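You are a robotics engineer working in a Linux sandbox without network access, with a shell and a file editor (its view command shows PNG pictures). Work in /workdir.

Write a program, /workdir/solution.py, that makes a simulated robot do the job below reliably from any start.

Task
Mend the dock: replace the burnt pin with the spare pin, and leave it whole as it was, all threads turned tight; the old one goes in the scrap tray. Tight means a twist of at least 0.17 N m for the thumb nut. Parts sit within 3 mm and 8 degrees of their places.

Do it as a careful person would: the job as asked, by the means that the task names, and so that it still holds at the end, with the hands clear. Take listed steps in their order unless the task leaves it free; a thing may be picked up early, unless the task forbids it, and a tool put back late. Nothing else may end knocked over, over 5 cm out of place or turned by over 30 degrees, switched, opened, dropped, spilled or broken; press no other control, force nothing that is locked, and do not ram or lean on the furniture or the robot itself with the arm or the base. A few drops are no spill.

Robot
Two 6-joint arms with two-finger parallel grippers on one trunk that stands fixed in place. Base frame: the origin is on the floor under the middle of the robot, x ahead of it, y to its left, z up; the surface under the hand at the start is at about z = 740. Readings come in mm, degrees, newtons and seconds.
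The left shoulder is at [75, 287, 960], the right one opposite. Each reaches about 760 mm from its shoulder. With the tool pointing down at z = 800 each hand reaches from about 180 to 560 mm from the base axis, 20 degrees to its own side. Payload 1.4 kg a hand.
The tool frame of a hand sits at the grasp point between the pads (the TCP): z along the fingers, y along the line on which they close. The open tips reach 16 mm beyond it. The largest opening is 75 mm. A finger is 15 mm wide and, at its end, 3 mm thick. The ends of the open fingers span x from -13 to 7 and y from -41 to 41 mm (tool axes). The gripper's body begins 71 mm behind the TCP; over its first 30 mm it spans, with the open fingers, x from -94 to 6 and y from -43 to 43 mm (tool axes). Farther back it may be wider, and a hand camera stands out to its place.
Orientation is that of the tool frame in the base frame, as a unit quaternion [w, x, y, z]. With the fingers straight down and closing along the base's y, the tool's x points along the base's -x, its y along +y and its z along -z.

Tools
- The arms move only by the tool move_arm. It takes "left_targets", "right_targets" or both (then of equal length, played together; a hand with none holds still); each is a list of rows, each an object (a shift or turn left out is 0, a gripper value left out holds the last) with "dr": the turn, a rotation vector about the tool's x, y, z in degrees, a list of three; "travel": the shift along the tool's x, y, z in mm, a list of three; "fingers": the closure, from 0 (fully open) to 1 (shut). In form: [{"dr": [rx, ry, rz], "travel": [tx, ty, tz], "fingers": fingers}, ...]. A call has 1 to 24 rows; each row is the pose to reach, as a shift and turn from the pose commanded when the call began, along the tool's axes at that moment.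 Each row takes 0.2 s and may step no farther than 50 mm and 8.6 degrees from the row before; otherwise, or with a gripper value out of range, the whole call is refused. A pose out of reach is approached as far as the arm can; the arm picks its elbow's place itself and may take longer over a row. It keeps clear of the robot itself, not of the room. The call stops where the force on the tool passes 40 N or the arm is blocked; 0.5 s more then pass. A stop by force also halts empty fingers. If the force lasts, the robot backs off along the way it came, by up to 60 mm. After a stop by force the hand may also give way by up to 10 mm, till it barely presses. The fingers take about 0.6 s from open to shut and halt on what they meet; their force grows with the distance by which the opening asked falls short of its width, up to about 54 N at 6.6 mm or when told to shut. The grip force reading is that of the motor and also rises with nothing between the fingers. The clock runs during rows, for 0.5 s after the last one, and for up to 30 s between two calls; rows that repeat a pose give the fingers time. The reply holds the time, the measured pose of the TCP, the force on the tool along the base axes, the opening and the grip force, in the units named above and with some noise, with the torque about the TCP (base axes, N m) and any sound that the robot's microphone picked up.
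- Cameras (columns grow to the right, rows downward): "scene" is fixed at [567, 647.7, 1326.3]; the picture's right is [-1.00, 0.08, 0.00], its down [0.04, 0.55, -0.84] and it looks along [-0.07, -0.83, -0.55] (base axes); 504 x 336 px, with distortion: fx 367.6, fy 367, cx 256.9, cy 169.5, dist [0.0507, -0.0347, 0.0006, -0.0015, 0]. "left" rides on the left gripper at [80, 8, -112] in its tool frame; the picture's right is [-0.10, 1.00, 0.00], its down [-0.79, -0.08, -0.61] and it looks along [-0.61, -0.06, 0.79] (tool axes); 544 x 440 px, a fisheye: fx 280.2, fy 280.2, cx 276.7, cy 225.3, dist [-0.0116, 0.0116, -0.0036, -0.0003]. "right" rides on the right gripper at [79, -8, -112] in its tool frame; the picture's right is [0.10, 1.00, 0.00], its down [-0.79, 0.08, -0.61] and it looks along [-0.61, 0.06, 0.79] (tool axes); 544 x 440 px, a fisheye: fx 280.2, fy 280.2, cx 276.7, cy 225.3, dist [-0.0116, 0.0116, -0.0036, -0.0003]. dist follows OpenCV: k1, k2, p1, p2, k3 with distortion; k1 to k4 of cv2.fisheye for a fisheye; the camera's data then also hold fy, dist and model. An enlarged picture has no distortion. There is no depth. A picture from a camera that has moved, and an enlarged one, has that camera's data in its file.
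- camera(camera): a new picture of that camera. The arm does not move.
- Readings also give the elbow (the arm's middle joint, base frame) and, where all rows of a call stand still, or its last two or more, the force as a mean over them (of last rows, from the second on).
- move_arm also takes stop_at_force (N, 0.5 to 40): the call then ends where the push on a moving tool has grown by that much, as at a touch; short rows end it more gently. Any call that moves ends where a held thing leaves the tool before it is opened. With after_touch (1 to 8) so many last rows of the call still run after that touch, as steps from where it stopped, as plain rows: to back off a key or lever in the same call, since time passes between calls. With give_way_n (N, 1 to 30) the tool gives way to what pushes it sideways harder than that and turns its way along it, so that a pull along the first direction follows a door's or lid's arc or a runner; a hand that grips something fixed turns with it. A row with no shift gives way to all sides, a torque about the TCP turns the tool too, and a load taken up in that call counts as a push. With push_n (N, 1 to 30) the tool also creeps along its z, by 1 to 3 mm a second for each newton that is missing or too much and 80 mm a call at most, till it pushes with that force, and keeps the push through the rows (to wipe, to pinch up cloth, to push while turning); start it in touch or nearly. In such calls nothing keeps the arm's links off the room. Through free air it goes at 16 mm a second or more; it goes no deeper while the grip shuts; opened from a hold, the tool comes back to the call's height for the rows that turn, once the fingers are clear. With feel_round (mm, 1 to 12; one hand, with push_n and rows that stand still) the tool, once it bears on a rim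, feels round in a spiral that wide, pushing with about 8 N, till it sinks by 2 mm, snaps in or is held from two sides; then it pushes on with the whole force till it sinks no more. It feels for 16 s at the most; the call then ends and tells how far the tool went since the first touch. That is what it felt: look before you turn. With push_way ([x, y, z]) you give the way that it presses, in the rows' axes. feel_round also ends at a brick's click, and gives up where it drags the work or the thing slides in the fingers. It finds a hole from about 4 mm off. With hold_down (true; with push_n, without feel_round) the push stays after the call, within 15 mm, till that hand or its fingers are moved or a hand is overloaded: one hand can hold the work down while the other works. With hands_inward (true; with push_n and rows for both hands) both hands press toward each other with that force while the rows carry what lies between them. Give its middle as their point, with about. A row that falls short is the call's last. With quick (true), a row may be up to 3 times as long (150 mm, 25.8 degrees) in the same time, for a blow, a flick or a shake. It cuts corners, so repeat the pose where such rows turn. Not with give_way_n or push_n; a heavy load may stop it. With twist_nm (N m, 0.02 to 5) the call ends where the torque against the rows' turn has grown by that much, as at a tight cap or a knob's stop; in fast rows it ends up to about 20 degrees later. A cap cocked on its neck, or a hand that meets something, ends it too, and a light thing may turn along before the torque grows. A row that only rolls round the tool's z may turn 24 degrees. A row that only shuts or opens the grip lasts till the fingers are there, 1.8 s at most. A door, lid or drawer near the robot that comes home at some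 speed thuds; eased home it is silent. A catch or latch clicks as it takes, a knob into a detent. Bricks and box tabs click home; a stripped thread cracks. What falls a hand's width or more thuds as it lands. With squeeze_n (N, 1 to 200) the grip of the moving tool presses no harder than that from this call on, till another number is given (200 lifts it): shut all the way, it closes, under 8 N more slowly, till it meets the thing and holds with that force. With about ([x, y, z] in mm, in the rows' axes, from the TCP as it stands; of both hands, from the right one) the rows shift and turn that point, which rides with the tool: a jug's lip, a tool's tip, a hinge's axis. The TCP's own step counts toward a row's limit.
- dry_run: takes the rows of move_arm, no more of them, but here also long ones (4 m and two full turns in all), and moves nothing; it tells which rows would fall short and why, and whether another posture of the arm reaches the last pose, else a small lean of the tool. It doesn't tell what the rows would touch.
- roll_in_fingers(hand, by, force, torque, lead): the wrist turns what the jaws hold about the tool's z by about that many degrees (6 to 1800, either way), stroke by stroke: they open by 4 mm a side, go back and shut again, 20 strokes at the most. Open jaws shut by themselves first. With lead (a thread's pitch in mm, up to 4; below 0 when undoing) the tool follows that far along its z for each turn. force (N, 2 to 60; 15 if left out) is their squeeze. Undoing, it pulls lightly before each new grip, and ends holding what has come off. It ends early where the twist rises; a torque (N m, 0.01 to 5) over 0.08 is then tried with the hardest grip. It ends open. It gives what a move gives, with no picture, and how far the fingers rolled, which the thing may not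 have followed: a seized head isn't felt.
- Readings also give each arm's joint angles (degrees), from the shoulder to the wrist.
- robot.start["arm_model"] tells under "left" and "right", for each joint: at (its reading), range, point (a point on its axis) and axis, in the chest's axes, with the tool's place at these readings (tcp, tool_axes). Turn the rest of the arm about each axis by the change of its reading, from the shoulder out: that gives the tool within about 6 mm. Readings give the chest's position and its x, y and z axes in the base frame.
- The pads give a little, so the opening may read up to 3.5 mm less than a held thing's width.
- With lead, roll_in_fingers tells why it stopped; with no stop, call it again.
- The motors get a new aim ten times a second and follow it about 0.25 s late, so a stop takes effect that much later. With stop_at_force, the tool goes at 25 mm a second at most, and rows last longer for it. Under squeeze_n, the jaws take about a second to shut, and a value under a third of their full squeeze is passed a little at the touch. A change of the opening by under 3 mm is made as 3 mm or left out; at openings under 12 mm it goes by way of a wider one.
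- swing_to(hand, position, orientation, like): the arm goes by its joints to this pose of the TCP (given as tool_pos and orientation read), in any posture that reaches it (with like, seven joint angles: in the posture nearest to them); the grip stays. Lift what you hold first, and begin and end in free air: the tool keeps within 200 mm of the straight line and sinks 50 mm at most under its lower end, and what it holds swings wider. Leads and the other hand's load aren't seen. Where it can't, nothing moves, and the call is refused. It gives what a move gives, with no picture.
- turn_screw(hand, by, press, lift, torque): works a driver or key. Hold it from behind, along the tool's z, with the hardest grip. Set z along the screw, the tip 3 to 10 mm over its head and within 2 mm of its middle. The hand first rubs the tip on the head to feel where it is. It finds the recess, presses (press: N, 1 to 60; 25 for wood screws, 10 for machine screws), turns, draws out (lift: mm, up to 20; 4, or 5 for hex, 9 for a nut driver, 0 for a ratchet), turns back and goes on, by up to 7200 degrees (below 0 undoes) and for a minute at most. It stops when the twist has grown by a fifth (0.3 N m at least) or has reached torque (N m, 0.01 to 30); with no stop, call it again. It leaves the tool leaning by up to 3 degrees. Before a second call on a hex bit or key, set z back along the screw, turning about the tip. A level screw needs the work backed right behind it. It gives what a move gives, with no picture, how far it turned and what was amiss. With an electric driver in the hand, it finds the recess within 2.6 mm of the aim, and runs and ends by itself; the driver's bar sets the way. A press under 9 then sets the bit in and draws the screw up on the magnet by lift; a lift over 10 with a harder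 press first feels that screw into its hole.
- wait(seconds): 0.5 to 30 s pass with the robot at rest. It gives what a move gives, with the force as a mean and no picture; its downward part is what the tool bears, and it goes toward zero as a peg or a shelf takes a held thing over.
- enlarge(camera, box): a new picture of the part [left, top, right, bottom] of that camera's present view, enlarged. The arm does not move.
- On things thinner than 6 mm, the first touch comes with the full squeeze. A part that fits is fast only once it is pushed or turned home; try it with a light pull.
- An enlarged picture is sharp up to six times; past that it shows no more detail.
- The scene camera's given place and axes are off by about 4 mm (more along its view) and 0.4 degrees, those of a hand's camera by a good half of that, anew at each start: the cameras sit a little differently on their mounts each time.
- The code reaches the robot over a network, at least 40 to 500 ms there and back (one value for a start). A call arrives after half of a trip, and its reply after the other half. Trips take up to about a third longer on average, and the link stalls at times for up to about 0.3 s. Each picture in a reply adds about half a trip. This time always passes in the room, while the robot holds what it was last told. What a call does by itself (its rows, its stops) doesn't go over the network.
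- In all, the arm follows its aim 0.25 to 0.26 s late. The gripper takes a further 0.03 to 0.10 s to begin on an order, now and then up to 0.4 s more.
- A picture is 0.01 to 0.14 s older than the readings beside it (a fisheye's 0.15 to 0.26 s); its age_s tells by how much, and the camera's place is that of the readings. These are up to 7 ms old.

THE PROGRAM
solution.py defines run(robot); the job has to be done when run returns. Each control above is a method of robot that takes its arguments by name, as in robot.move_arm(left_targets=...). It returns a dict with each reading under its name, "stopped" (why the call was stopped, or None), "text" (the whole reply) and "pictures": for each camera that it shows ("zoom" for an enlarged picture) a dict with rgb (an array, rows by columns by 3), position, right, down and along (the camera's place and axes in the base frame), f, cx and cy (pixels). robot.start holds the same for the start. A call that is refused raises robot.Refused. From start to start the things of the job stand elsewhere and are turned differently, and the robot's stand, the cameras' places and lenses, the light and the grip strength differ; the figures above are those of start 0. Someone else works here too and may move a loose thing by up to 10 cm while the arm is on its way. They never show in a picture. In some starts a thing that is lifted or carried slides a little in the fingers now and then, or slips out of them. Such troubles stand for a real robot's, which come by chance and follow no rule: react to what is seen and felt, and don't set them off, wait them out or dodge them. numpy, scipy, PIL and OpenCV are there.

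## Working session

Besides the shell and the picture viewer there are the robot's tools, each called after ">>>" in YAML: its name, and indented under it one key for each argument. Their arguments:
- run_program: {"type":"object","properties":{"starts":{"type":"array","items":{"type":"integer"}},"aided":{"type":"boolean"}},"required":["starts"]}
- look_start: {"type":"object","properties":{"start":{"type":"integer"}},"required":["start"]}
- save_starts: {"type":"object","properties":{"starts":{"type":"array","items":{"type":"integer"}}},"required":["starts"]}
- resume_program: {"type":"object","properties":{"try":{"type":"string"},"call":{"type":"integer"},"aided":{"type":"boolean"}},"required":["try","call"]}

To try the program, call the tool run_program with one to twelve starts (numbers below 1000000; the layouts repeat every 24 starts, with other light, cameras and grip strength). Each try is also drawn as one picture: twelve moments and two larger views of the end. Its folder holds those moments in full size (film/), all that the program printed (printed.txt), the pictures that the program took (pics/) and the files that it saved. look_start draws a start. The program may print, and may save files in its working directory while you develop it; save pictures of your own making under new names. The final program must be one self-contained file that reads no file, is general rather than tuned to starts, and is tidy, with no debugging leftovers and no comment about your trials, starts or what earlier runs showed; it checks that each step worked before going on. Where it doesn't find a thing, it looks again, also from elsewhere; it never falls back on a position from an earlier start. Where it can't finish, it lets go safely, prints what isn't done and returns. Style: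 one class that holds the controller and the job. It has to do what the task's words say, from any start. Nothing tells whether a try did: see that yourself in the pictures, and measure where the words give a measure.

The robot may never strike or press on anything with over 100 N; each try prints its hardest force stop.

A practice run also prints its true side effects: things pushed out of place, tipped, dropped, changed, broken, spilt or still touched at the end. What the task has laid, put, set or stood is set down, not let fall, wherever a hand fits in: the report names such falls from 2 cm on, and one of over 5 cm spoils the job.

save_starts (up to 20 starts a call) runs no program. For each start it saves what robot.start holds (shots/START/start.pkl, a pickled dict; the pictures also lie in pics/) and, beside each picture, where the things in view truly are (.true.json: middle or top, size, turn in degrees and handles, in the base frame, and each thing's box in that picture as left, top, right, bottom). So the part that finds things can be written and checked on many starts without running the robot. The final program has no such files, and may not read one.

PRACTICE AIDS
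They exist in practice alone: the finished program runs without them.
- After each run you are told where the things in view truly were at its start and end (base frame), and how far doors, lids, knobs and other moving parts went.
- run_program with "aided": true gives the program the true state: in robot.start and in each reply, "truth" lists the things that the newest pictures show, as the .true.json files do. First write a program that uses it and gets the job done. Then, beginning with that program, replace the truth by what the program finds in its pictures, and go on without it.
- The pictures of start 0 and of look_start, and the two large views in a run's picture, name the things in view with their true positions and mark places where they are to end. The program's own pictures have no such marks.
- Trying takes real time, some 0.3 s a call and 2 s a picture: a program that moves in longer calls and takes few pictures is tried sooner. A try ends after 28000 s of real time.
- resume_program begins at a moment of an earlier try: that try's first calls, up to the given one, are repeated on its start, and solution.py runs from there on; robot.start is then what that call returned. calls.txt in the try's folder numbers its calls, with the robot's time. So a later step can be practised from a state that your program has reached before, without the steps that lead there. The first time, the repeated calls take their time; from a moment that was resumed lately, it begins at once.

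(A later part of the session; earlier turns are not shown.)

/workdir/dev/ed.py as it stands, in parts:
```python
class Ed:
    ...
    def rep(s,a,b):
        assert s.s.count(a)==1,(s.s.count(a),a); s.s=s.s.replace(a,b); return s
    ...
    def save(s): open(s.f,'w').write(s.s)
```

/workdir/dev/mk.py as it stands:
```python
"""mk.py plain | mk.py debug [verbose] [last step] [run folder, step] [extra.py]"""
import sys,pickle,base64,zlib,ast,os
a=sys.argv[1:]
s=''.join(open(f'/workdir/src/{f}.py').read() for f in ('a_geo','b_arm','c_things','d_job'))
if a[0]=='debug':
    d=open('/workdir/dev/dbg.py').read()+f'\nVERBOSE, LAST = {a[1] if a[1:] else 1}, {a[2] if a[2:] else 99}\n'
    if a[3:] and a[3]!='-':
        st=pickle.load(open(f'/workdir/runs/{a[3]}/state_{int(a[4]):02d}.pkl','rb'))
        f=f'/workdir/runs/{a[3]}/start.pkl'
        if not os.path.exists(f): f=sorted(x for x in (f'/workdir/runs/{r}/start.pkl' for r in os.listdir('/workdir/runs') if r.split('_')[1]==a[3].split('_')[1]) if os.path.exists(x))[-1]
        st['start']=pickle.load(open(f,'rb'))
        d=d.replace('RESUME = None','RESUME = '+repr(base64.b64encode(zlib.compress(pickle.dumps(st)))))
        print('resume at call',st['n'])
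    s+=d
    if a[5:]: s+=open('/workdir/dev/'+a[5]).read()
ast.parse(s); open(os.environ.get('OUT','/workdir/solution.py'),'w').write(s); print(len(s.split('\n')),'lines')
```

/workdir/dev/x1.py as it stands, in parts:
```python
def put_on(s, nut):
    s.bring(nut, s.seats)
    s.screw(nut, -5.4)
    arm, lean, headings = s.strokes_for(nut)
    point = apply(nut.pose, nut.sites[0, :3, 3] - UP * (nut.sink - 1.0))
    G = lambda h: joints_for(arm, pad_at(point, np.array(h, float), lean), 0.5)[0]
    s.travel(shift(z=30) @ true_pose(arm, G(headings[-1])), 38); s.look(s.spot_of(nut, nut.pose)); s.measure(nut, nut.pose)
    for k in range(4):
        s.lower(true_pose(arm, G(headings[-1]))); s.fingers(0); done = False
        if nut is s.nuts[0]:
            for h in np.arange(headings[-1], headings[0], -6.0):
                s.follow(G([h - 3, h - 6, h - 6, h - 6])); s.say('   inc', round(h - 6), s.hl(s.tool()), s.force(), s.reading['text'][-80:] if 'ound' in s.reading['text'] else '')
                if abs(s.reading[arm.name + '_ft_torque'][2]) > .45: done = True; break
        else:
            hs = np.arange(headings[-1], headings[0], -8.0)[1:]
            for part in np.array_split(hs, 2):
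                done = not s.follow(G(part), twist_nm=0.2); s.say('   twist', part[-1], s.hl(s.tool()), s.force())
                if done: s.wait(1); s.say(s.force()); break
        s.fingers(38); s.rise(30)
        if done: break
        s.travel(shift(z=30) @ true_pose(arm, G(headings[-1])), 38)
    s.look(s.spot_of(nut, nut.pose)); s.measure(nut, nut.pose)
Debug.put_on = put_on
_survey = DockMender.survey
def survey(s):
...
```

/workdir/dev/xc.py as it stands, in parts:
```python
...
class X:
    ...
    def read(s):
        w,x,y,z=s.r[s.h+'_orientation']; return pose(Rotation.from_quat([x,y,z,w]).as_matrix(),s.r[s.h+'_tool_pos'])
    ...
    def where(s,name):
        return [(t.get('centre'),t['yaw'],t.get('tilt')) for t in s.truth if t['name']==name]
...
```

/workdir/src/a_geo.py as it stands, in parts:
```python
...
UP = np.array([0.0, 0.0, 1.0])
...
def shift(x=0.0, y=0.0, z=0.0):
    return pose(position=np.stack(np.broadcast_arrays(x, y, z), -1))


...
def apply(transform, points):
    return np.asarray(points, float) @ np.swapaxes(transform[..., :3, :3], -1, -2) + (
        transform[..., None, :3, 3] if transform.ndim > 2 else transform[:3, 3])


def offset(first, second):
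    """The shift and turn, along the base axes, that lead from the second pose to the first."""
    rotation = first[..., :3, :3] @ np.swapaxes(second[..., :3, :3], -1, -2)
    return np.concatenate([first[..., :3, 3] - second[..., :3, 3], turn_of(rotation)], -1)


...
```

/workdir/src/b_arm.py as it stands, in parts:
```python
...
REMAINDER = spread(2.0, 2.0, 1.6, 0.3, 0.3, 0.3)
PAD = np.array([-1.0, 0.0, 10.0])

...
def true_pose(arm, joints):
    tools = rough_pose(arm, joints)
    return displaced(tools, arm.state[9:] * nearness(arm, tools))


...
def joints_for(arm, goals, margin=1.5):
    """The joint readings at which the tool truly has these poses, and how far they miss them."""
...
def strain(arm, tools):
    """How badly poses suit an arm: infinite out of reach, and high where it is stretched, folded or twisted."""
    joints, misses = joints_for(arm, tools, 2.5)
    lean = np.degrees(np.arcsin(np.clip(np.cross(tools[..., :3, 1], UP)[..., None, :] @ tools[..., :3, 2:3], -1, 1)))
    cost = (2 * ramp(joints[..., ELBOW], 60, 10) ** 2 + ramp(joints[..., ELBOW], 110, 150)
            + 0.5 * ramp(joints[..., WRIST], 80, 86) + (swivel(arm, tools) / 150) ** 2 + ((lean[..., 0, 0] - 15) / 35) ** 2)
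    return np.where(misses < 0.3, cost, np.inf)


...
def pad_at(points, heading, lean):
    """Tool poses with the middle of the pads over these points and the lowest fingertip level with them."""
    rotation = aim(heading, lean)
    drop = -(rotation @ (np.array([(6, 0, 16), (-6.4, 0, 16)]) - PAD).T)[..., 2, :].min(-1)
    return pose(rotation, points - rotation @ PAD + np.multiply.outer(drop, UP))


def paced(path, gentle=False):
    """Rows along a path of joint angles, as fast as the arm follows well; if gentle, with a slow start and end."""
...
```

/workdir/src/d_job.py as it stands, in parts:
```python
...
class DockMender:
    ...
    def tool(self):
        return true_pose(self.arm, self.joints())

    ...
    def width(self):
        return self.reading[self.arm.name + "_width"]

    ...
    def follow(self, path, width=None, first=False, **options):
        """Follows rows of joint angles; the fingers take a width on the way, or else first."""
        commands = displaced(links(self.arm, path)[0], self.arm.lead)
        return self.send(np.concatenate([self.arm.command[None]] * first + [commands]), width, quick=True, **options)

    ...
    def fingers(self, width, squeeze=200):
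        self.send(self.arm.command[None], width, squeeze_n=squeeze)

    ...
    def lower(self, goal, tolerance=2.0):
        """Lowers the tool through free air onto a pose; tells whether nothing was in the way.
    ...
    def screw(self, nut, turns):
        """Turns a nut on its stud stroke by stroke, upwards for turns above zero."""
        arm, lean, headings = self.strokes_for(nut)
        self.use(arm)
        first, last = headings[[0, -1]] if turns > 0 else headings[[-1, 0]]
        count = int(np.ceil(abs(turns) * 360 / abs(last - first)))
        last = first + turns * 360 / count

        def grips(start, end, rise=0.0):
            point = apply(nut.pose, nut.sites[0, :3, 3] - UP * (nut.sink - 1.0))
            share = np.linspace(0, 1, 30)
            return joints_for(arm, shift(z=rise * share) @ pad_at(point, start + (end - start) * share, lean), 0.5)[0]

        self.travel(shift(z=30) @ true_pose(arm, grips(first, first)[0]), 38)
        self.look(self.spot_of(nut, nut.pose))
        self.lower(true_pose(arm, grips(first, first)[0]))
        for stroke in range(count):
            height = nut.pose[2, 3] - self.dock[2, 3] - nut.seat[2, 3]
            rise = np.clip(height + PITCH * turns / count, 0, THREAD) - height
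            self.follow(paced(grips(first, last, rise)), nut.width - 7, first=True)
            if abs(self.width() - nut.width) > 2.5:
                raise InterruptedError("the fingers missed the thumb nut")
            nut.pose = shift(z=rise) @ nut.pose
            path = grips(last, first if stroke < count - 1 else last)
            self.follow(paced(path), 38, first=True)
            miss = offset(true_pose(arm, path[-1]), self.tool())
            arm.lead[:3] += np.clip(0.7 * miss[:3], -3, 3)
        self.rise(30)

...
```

```bash
cd /workdir; ls runs/014_start0 runs/013_start0
```

```text
runs/013_start0:
calls.txt
film
film.png
looks.pkl
pics
printed.txt
solution.py
start.pkl
state_00.pkl
state_01.pkl
state_02.pkl
state_03.pkl
state_04.pkl

runs/014_start0:
calls.txt
film
film.png
looks.pkl
pics
printed.txt
solution.py
start.pkl
state_00.pkl
state_01.pkl
```

```bash
cd /workdir/dev; cat ed.py; python3 - <<'EOF'
from ed import Ed
e=Ed('d_job')
e.rep('''        def grips(start, end, rise=0.0):
            point = apply(nut.pose, nut.sites[0, :3, 3] - UP * (nut.sink - 1.0))
            share = np.linspace(0, 1, 30)
            return joints_for(arm, shift(z=rise * share) @ pad_at(point, start + (end - start) * share, lean), 0.5)[0]
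''','''        def grips(start, end, rise=0.0, hop=0.0):
            point = apply(nut.pose, nut.sites[0, :3, 3] - UP * (nut.sink - 1.0))
            share = np.linspace(0, 1, 30)
            heights = rise * share + hop * np.minimum(1, 6 * np.minimum(share, 1 - share))
            return joints_for(arm, shift(z=heights) @ pad_at(point, start + (end - start) * share, lean), 0.5)[0]
''')
e.rep('''        self.lower(true_pose(arm, grips(first, first)[0]))
''','''        self.lower(true_pose(arm, grips(first, first)[0]))
        arm.lead[2] = 0
''')
e.rep('''            self.follow(paced(grips(first, last, rise)), nut.width - 7, first=True)
            if abs(self.width() - nut.width) > 2.5:''','''            if not self.follow(paced(grips(first, last, rise)), nut.width - 7, first=True) or abs(self.width() - nut.width) > 2.5:''')
e.rep('''            path = grips(last, first if stroke < count - 1 else last)
            self.follow(paced(path), 38, first=True)
            miss = offset(true_pose(arm, path[-1]), self.tool())
            arm.lead[:3] += np.clip(0.7 * miss[:3], -3, 3)
''','''            path = grips(last, first, hop=7) if stroke < count - 1 else grips(last, last)
            if not self.follow(paced(path), 38, first=True):
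                raise InterruptedError("the fingers caught on something")
            miss = offset(true_pose(arm, path[-1]), self.tool())
            arm.lead[:3] += np.clip(0.7 * miss[:3], -3, 3)
            arm.lead[2] = np.clip(arm.lead[2], -2, 3)
''')
e.save()
e=Ed('b_arm')
e.rep('''    return np.where(misses < 0.3, cost, np.inf)''','''    back = apply(tools, np.array([(80, 0, -112), (-94, 0, -100)]))
    return np.where((misses < 0.3) & ((back[..., 0] > STAND[0]) | (back[..., 2] > STAND[1])).all(-1), cost, np.inf)''')
e.rep('''PAD = np.array''','''STAND = (200.0, 890.0)
PAD = np.array''')
e.save()
s=open('x1.py').read()
s=s[:s.index('_survey =')]
s=s.replace("s.lower(true_pose(arm, G(headings[-1]))); s.fingers(0)","s.lower(true_pose(arm, G(headings[-1]))); arm.lead[2] = 0; s.fingers(0)")
open('x1.py','w').write(s)
EOF
grep -n "^def apply" -A8 ../src/a_geo.py; python3 mk.py debug 2 99 - - x1.py; cat mock.py
```

```text
class Ed:
    def __init__(s,f): s.f='/workdir/src/'+f+'.py'; s.s=open(s.f).read()
    def rep(s,a,b):
        assert s.s.count(a)==1,(s.s.count(a),a); s.s=s.s.replace(a,b); return s
    def between(s,a,b,new):
        assert s.s.count(a)==1,(s.s.count(a),a); i=s.s.index(a); j=s.s.index(b,i+len(a)); s.s=s.s[:i]+new+s.s[j:]; return s
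    def method(s,name,new):
        """replaces a method (or function) up to the next one"""
        import re
        m=re.search(r'^( *)def '+name+r'\(',s.s,re.M); ind=m.group(1)
        n=re.search(r'^(?:'+ind+r'(?:def |# ---|@)|\S)',s.s[m.end():].split('\n',1)[1],re.M)
        j=m.end()+len(s.s[m.end():].split('\n',1)[0])+1+n.start() if n else len(s.s)
        s.s=s.s[:m.start()]+(new.strip('\n')+('\n\n' if ind and s.s[j:j+1]==' ' else '\n\n\n') if new.strip() else '')+s.s[j:]; return s
    def save(s): open(s.f,'w').write(s.s)
69:def apply(transform, points):
70-    return np.asarray(points, float) @ np.swapaxes(transform[..., :3, :3], -1, -2) + (
71-        transform[..., None, :3, 3] if transform.ndim > 2 else transform[:3, 3])
72-
73-
74-def offset(first, second):
75-    """The shift and turn, along the base axes, that lead from the second pose to the first."""
76-    rotation = first[..., :3, :3] @ np.swapaxes(second[..., :3, :3], -1, -2)
77-    return np.concatenate([first[..., :3, 3] - second[..., :3, 3], turn_of(rotation)], -1)
1672 lines
"""Kinematic stand-in for the robot: no physics, only enough to exercise the program."""
import sys,os,pickle,subprocess
os.environ['OUT']=f'/tmp/sol_{os.getpid()}.py'; os.environ['OMP_NUM_THREADS']='1'; os.environ['OPENBLAS_NUM_THREADS']='1'
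subprocess.run(['python3','/workdir/dev/mk.py','debug',os.environ.get('V','1')],stdout=subprocess.DEVNULL)
exec(compile(open(os.environ['OUT']).read(),os.environ['OUT'],'exec'))
os.makedirs('/tmp/mock',exist_ok=True); os.chdir('/tmp/mock')
RGB=np.array([(80,112,97),(185,190,185),(170,105,45),(40,42,42),(150,38,35),(135,115,50),(48,80,140),(45,47,47)],float)
class Mock:
    class Refused(Exception): pass
    def __init__(s,dock,spare,seed=0,mirror=1,yaw=0):
        s.rng=np.random.default_rng(seed); S=pickle.load(open('/workdir/shots/0/start.pkl','rb')); s.S=S; s.clock=0.
        s.arms={h:arm_of(h,S) for h in ('right','left')}
        for a in s.arms.values():
            a.state[:9]=s.rng.normal(0,[.5,.5,.5,3,3,3,8,8,3]); a.q=a.home*1.; a.w=75.; a.held=None; a.mount=a.mount@twist(s.rng.normal(0,[2,2,2,.2,.2,.2])); a.read=a.command
        s.w=DockMender(Record(start=S)); s.w.set_dock(shift(*dock,TABLE)@spin(yaw)); s.w.spare.pose=shift(*spare,TABLE); s.w.tray.pose=shift(dock[0]+60,dock[1]+300*mirror,TABLE)
        for n in s.w.nuts: n.h=0.
        s.start={**S,**s.reply()}; s.hook=lambda s,a:None; s.worst=99
    def true(s,a): return rough_pose(a,a.q)
    def reply(s,text=''):
        r=dict(clock=s.clock,stopped=None,text=text)
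        for h,a in s.arms.items():
            q=np.zeros(7); q[JOINTS]=a.q
            r.update({h+'_tool_pos':a.read[:3,3].round(1).tolist(),h+'_orientation':np.roll(Rotation.from_matrix(a.read[:3,:3]).as_quat(),1).round(3).tolist(),h+'_joint angles':q.tolist(),h+'_width':a.w,h+'_wrist_force':[0,0,0.],h+'_ft_torque':[0,0,getattr(a,'tq',0.)]})
        return r
    def wait(s,seconds): s.clock+=seconds; return s.reply()
    def floor(s,t,P):
        L=inv(s.w.dock)@P; low=apply(P,t.shape.points)[:,2].min()
        if abs(L[0,3])<55 and abs(L[1,3])<100 and t.seat is not None:
            seat=t.seat if t.shape is not NUT else shift(0,np.sign(L[1,3])*72,76)
            return TABLE+(seat[2,3] if size((L-seat)[:2,3])<1.3 else t.seat[2,3]+t.entry)-low
        return TABLE+(4 if size((P-s.w.tray.pose)[:2,3])<50 else 0)-low
    def move_arm(s,quick=False,squeeze_n=None,twist_nm=None,**k):
        (key,rows),=k.items(); a=s.arms[key.split('_')[0]]; assert 1<=len(rows)<=24; base=a.command; prev=base; s.clock+=.5; a.tq=0.
        for r in rows:
            c=base@twist(r['travel']+r['dr']); d=twist_of(inv(prev)@c); prev=c; s.clock+=.2
            if size(d[:3])>(150 if quick else 50) or size(d[3:])>(25.8 if quick else 8.6): raise s.Refused('step %s'%d)
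        for r in rows:
            a.command=base@twist(r['travel']+r['dr']); old=s.true(a); goal=shift(z=-2)@a.command
            a.q,miss=solve(a,goal,a.q,a.range)
            if miss>1: a.read=a.command=links(a,a.q)[0]; return s.reply('out of reach %s'%a.q)
            t=a.held
            if t is not None and t.shape is NUT and t.h is not None:
                T=s.true(a); t.h+=wrap(bearing(T[:3,1])-bearing(old[:3,1]))/360
                if t.h<0 and twist_nm: t.h=0.; a.tq=twist_nm; a.read=a.command=links(a,a.q)[0]; return {**s.reply(),'stopped':'twist'}
                t.h=float(np.clip(t.h,0,6)); t.pose=shift(*t.pose[:2,3],TABLE+70+t.h); up=(T@a.hold-t.pose)[2,3]
                if up>3 and t.h>=5.9: t.h=None
                elif up>3: a.q=solve(a,shift(z=3-up)@goal,a.q,a.range)[0]
            if t is not None and not(t.shape is NUT and t.h is not None):
                up=s.floor(t,s.true(a)@a.hold)
                if up>0: a.q=solve(a,shift(z=up)@goal,a.q,a.range)[0]
                t.pose=s.true(a)@a.hold
            a.read=links(a,a.q)[0]
            if 'fingers' in r:
                w=75*(1-r['fingers'])
                if t is not None and w>t.width:
                    a.held=None
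                    if t.shape is NUT and abs((inv(s.w.dock)@t.pose)[2,3]-76)<1.5 and t.h is None: t.h=6.
                elif t is None and w<a.w:
                    for t in s.w.things[:-1]:
                        P=apply(inv(s.true(a))@t.pose,t.sites[:,:3,3])-PAD
                        if w<t.width<a.w and size(P).min()<9 and size(P).min()<9:
                            if t.round and not(t.shape is NUT and t.h is not None): t.pose=shift(*(-P[0,1]*s.true(a)[:3,1]))@t.pose
                            a.held=t; a.hold=inv(s.true(a))@t.pose; break
                a.w=w if a.held is None else a.held.width-.4
            g=s.w.clearance(gripper(round(a.w)),s.true(a)[None],5,a.held)[0]
            if g<0: print('MOCK collision %.1f'%g,s.true(a)[:3,3])
            s.hook(s,a)
        return s.reply()
    def render(s,a,rays,shape):
        into=inv(s.true(a)@a.mount); bodies=[(gripper(round(a.w,1)),inv(a.mount))]+[(sh,into@p) for sh,p in s.w.bodies()]
        depth,col=cast(bodies,rays); rgb=RGB[col]; P=apply(inv(into@s.w.bridge.pose),rays*depth[:,None])
        for y in (0,-23,72,-72): rgb[(col==ORANGE)&(np.hypot(P[:,0],P[:,1]-y)<4)]=20
        return np.clip(cv2.GaussianBlur(rgb.reshape(*shape,3),(0,0),.7)+s.rng.normal(0,2,(*shape,3)),0,255).astype(np.uint8)
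    def camera(s,camera):
        s.a=s.arms[camera]; d=dict(s.S['pictures'][camera]); s.p=picture_of(d); v,u=grid(np.arange(440.),np.arange(544.))
        d['rgb']=s.render(s.a,rays_of(s.p,np.c_[u,v]),(440,544)); return dict(pictures={camera:d})
    def enlarge(s,camera,box):
        c=rays_of(s.p,np.array([[(box[0]+box[2])/2,(box[1]+box[3])/2]]))[0]; R=turn(np.degrees(np.cross(UP,c)*np.arccos(c[2])/size(np.cross(UP,c)))); N=300
        f=280*N/max(box[2]-box[0],box[3]-box[1]); v,u=grid(np.arange(N*1.),np.arange(N*1.)); A=s.p.axes@R
        return dict(pictures=dict(zoom=dict(rgb=s.render(s.a,unit(np.c_[(u-N/2)/f,(v-N/2)/f,1+0*u])@R.T,(N,N)),right=A[:,0],down=A[:,1],along=A[:,2],f=f,cx=N/2,cy=N/2)))
    def report(s):
        for t in s.w.things: print('  TRUE',t.name,twist_of(inv(s.w.dock)@t.pose),getattr(t,'h',''))
if __name__=='__main__':
    a=[float(x) for x in sys.argv[1:]]
    r=Mock(a[:2],a[2:4],0,*a[4:]); run(r); r.report()
```

>>> run_program:
  starts: [0,8]

```text
start 0: the program ran to its end; ended at 1023 s after 572 calls; force stops 0; side effects: none; picture: runs/015_start0/film.png
truly, at the start (base frame, mm): spare pin middle [400.0, -263.0, 762.0], turned 66.0 degrees; insulating bridge middle [500.0, -150.0, 799.0], turned -90.0 degrees; dock ring middle [500.0, -150.0, 814.0], turned -90.0 degrees; thumb nut middle [500.0, -78.0, 823.0], turned -90.0 degrees; thumb nut middle [500.0, -222.0, 823.0], turned -90.0 degrees; dock scrap top [560.0, 150.0, 744.0], turned -90.0 degrees; spares board middle [540.0, -350.0, 750.0], turned -90.0 degrees; scrap tray middle [560.0, 150.0, 757.0], turned -90.0 degrees
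truly, at the end (base frame, mm): blue pin middle [500.0, -173.0, 784.0], turned -90.0 degrees; insulating bridge middle [500.0, -151.0, 799.0], turned -90.0 degrees; dock ring middle [500.0, -151.0, 814.0], turned -90.0 degrees; thumb nut middle [500.0, -78.0, 823.0], turned -27.0 degrees; thumb nut middle [500.0, -222.0, 823.0], turned -32.0 degrees; burnt pin middle [573.0, 155.0, 766.0], turned -30.0 degrees; dock scrap top [562.0, 149.0, 744.0], turned -90.0 degrees; spares board middle [540.0, -350.0, 750.0], turned -90.0 degrees; scrap tray middle [562.0, 149.0, 757.0], turned -90.0 degrees
1 r     shut p[ -0.4  67.4 102.4] h-249 l22 F[ 0.8 -0.1  0.7] T[-0.05, -0.06, 0.0] w23.6
 554   990 1276 r    twist 30.631376171665593 p[ -6.2  69.8 101.9] h31 l21 F[-2.  -0.8 -0.3] T[-0.06, 0.02, 0.06] w23.6
 555   992 1281 r    twist -41.36862382833441 p[ -4.2  76.1 103.4] h-42 l21 F[ 0.8 -1.1  0.4] T[0.43, -0.1, 0.04] w23.5
 555   992 1281 r     before opening p[ -4.2  76.1 103.4] h-42 l21 F[ 0.8 -1.1  0.4] T[0.43, -0.1, 0.04] w23.5
 557   996 1284 r travel p[  1.4  67.6 134.3] h-249 l22 q [ 23  63  32  86  68 -87]
 559  1001 1287 r     steer [  1.4  67.6 116.3] miss [ 0.5 -0.2 -3.5 -0.3  0.6 -0.1] lead [ 1.2  0.  -3.2 -0.2  0.6 -0.1] F[-0.1  0.2 -0.4] T[0.0, 0.0, 0.02] w37.5
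 560  1003 1288 r     steer [  1.4  67.6 112.3] miss [ 0.5 -0.3  1.4 -0.1 -0.2 -0.1] lead [ 1.5 -0.2 -2.5 -0.3  0.5 -0.2] F[-0.3 -1.1  0.7] T[-0.01, -0.01, -0.02] w37.5
 561  1004 1289 r     steer [  1.4  67.6 108.3] miss [ 0.1 -0.1 -0.9  0.1  0.  -0.3] lead [ 1.6 -0.3 -2.7 -0.2  0.5 -0.4] F[ 0.4 -0.1 -0.5] T[-0.02, -0.01, -0.01] w37.5
 562  1005 1290 r     steer [  1.4  67.6 104.3] miss [-0.1 -0.1 -1.3  0.   0.   0. ] lead [ 1.6 -0.3 -2.7 -0.2  0.5 -0.4] F[ 0.5 -1.1  0.6] T[0.03, 0.01, 0.01] w37.5
 562  1005 1290 r   lower ok 4 z [-3.5  1.4 -0.9 -1.3] miss [-0.1 -0.1 -1.3  0.   0.   0. ] lead [ 1.6 -0.3 -2.7] F[ 0.5 -1.1  0.6] T[0.03, 0.01, 0.01] w37.5
 563  1006 1291 r     shut p[ -0.7  67.3 104.8] h-250 l22 F[0.6 1.3 0.5] T[-0.04, 0.34, 0.02] w23.4
 564  1009 1297 r    twist 30.631376171665593 p[ -5.7  70.2 104.8] h32 l21 F[-0.6 -0.8  1.8] T[0.24, -0.05, 0.14] w23.4
   !! stopped in row 3 (right hand): the torque grew by the amount asked; the commanded pose is now the measured one | right joints allow a turn about the tool's z of: [110.0, -130.0] stopped in row 3 (right hand): the torque grew by the amount asked; the commanded pose is now the measured one
 565  1010 1299 r    twist -41.36862382833441 p[ -6.1  71.3 105.5] h18 l21 F[0.1 0.  1. ] T[0.26, 0.01, 0.01] w23.4
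 566  1012 1302 r F[ 0.   0.9 -0.4] T[0.17, -0.06, 0.06] w23.4
 566  1012 1302 r     before opening p[ -6.1  71.2 105.4] h18 l21 F[ 0.   0.9 -0.4] T[0.17, -0.06, 0.06] w23.4
 570  1016 1308 r   dock 1 0.90/359 ok [1.5 0.9 1.3 0.1 0.1 0.1] 
 571  1016 1310 r   dock 2 0.85/686 ok [ 0.4  0.1 -0.5 -0.1  0.1 -0. ] 
 571  1016 1310 r   measure thumb nut 0.78/175 [-0.  72.3 70.5  0.2  0.1 -0.6] by [-0.1  0.2 -0.2]
 571  1016 1310 r travel p[-234.5 -245.2  250. ] h-25 l10 q [-23  -7 109  72  91   2]
 572  1023 1314 r END

start 8: the program ran to its end; ended at 860 s after 407 calls; force stops 0; side effects: none; picture: runs/015_start8/film.png
truly, at the start (base frame, mm): spare pin middle [414.0, -224.0, 762.0], turned 175.0 degrees; insulating bridge middle [500.0, -50.0, 799.0], turned -90.0 degrees; dock ring middle [500.0, -50.0, 814.0], turned -90.0 degrees; thumb nut middle [500.0, 22.0, 823.0], turned -90.0 degrees; thumb nut middle [500.0, -122.0, 823.0], turned -90.0 degrees; dock scrap top [560.0, 250.0, 744.0], turned -90.0 degrees; scrap tray middle [560.0, 250.0, 757.0], turned -90.0 degrees; spares board middle [540.0, -250.0, 750.0], turned -90.0 degrees
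truly, at the end (base frame, mm): blue pin middle [500.0, -73.0, 784.0], turned -90.0 degrees; spare pin middle [414.0, -224.0, 762.0], turned 175.0 degrees; insulating bridge middle [312.0, -127.0, 745.0], turned -90.0 degrees; dock ring middle [324.0, 95.0, 750.0], turned -90.0 degrees; thumb nut middle [398.0, 12.0, 752.0], turned 2.0 degrees; thumb nut middle [395.0, -51.0, 752.0], turned 41.0 degrees; burnt pin middle [569.0, 255.0, 766.0], turned -15.0 degrees; dock scrap top [560.0, 250.0, 744.0], turned -90.0 degrees; scrap tray middle [560.0, 250.0, 757.0], turned -90.0 degrees; spares board middle [540.0, -250.0, 750.0], turned -90.0 degrees
, 93, 52, -93])]
 399   842 1009 r   guesses burnt pin 207 [(0.38, [237, -21, 7, 81, 59, -81]), (0.38, [238, -22, 6, 80, 64, -81])]
 400   842 1011 r   measure burnt pin 0.32/29 [237.6 -31.    2.9  56.5 -76.8  56.2] by [ 0.5 -9.6 -4. ]
 400   842 1011 r   measure burnt pin 0.37/33 [237.6 -25.9   4.6  57.9 -77.3  56.6] by [-0.2 -3.4 -1.8]
 400   842 1011 r   measure burnt pin 0.45/39 [225.3 -62.6  11.4 -79.5 -59.8 -82. ] by [0.5 4.9 5.1]
 400   842 1011 r   measure burnt pin 0.36/31 [239.9 -38.3  -1.7  53.5 -76.4  54.8] by [ -2.8 -10.5  -5.5]
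 400   842 1012 r travel p[-245.3   14.   203. ] h4 l15 q [ 56   8 103  56 101  52]
 403   851 1019 r   dock 1 0.85/99 ok [-0.3 -1.4 -0.6 -0.2 -0.  -0.1] 
 403   851 1019 r   guesses burnt pin 68 [(0.48, [17, 286, 6, -77, 64, 74]), (0.47, [20, 299, 5, -77, 62, 82])]
 404   851 1021 r   measure burnt pin 0.00/0 [ 22.9 283.6  10.6 -65.2 -73.1 -64. ] by [ 6.2 -2.6  4.5]
 404   851 1021 r   measure burnt pin 0.00/0 [ 24.  296.8   8.4 -59.9 -72.3 -62.2] by [ 4.3 -1.5  3.1]
 404   851 1021 r   measure burnt pin 0.20/9 [ 36.3 304.    6.2 -36.4 -83.8 -36.9] by [ 3.7 -3.7 -0.6]
 404   851 1021 r   measure burnt pin 0.00/0 [ 16.7 335.   15.9  61.1 -73.2  62. ] by [ 4.8 -1.1  6.2]
 404   851 1021 r   guesses burnt pin 15 [(0.48, [12, 303, 9, 73, 64, -72]), (0.48, [26, 297, 11, 95, 44, -99])]
 405   851 1023 r   measure burnt pin 0.04/4 [ 13.3 307.4  15.8  63.4 -71.   65.2] by [1.4 4.9 7.1]
 405   851 1023 r   measure burnt pin 0.07/3 [ 30.2 297.3  16.6  39.5 -80.4  41.6] by [4.  0.3 5.4]
 405   851 1023 r   measure burnt pin 0.00/0 [ 34.5 267.3  14.3 -29.6 -85.  -30.3] by [1.2 1.8 3.2]
 405   851 1023 r   measure burnt pin 0.02/2 [ 16.6 309.1  14.7  64.6 -69.8  66.9] by [1.  5.7 7.7]
 405   851 1023 r   guesses burnt pin 63 [(0.36, [40, -176, 8, 50, 79, -56]), (0.35, [70, -193, 10, 122, 3, -128])]
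 406   851 1026 r   measure burnt pin 0.39/44 [  36.1 -168.9    8.7   78.5  -57.4   84.4] by [-4.2  6.7  1.2]
 406   851 1026 r   measure burnt pin 0.21/20 [  69.  -195.4   10.1   -0.2  -87.5   -0.2] by [-0.8 -2.8  0.5]
 406   851 1026 r   measure burnt pin 0.28/32 [  19.8 -186.2   -6.7    1.5   -0.2   -7.5] by [ 0.8  2.  -1. ]
Stopped: the burnt pin is nowhere to be seen. Not done: put the burnt pin in the scrap tray; fit the spare pin; fit the bridge; fit the ring; put on and tighten thumb nut 1; put on and tighten thumb nut 2.
 406   851 1026 r travel p[-218.1 -365.9  250. ] h-25 l10 q [-29  -8 109  65  88  -3]
 407   860 1030 r END
```

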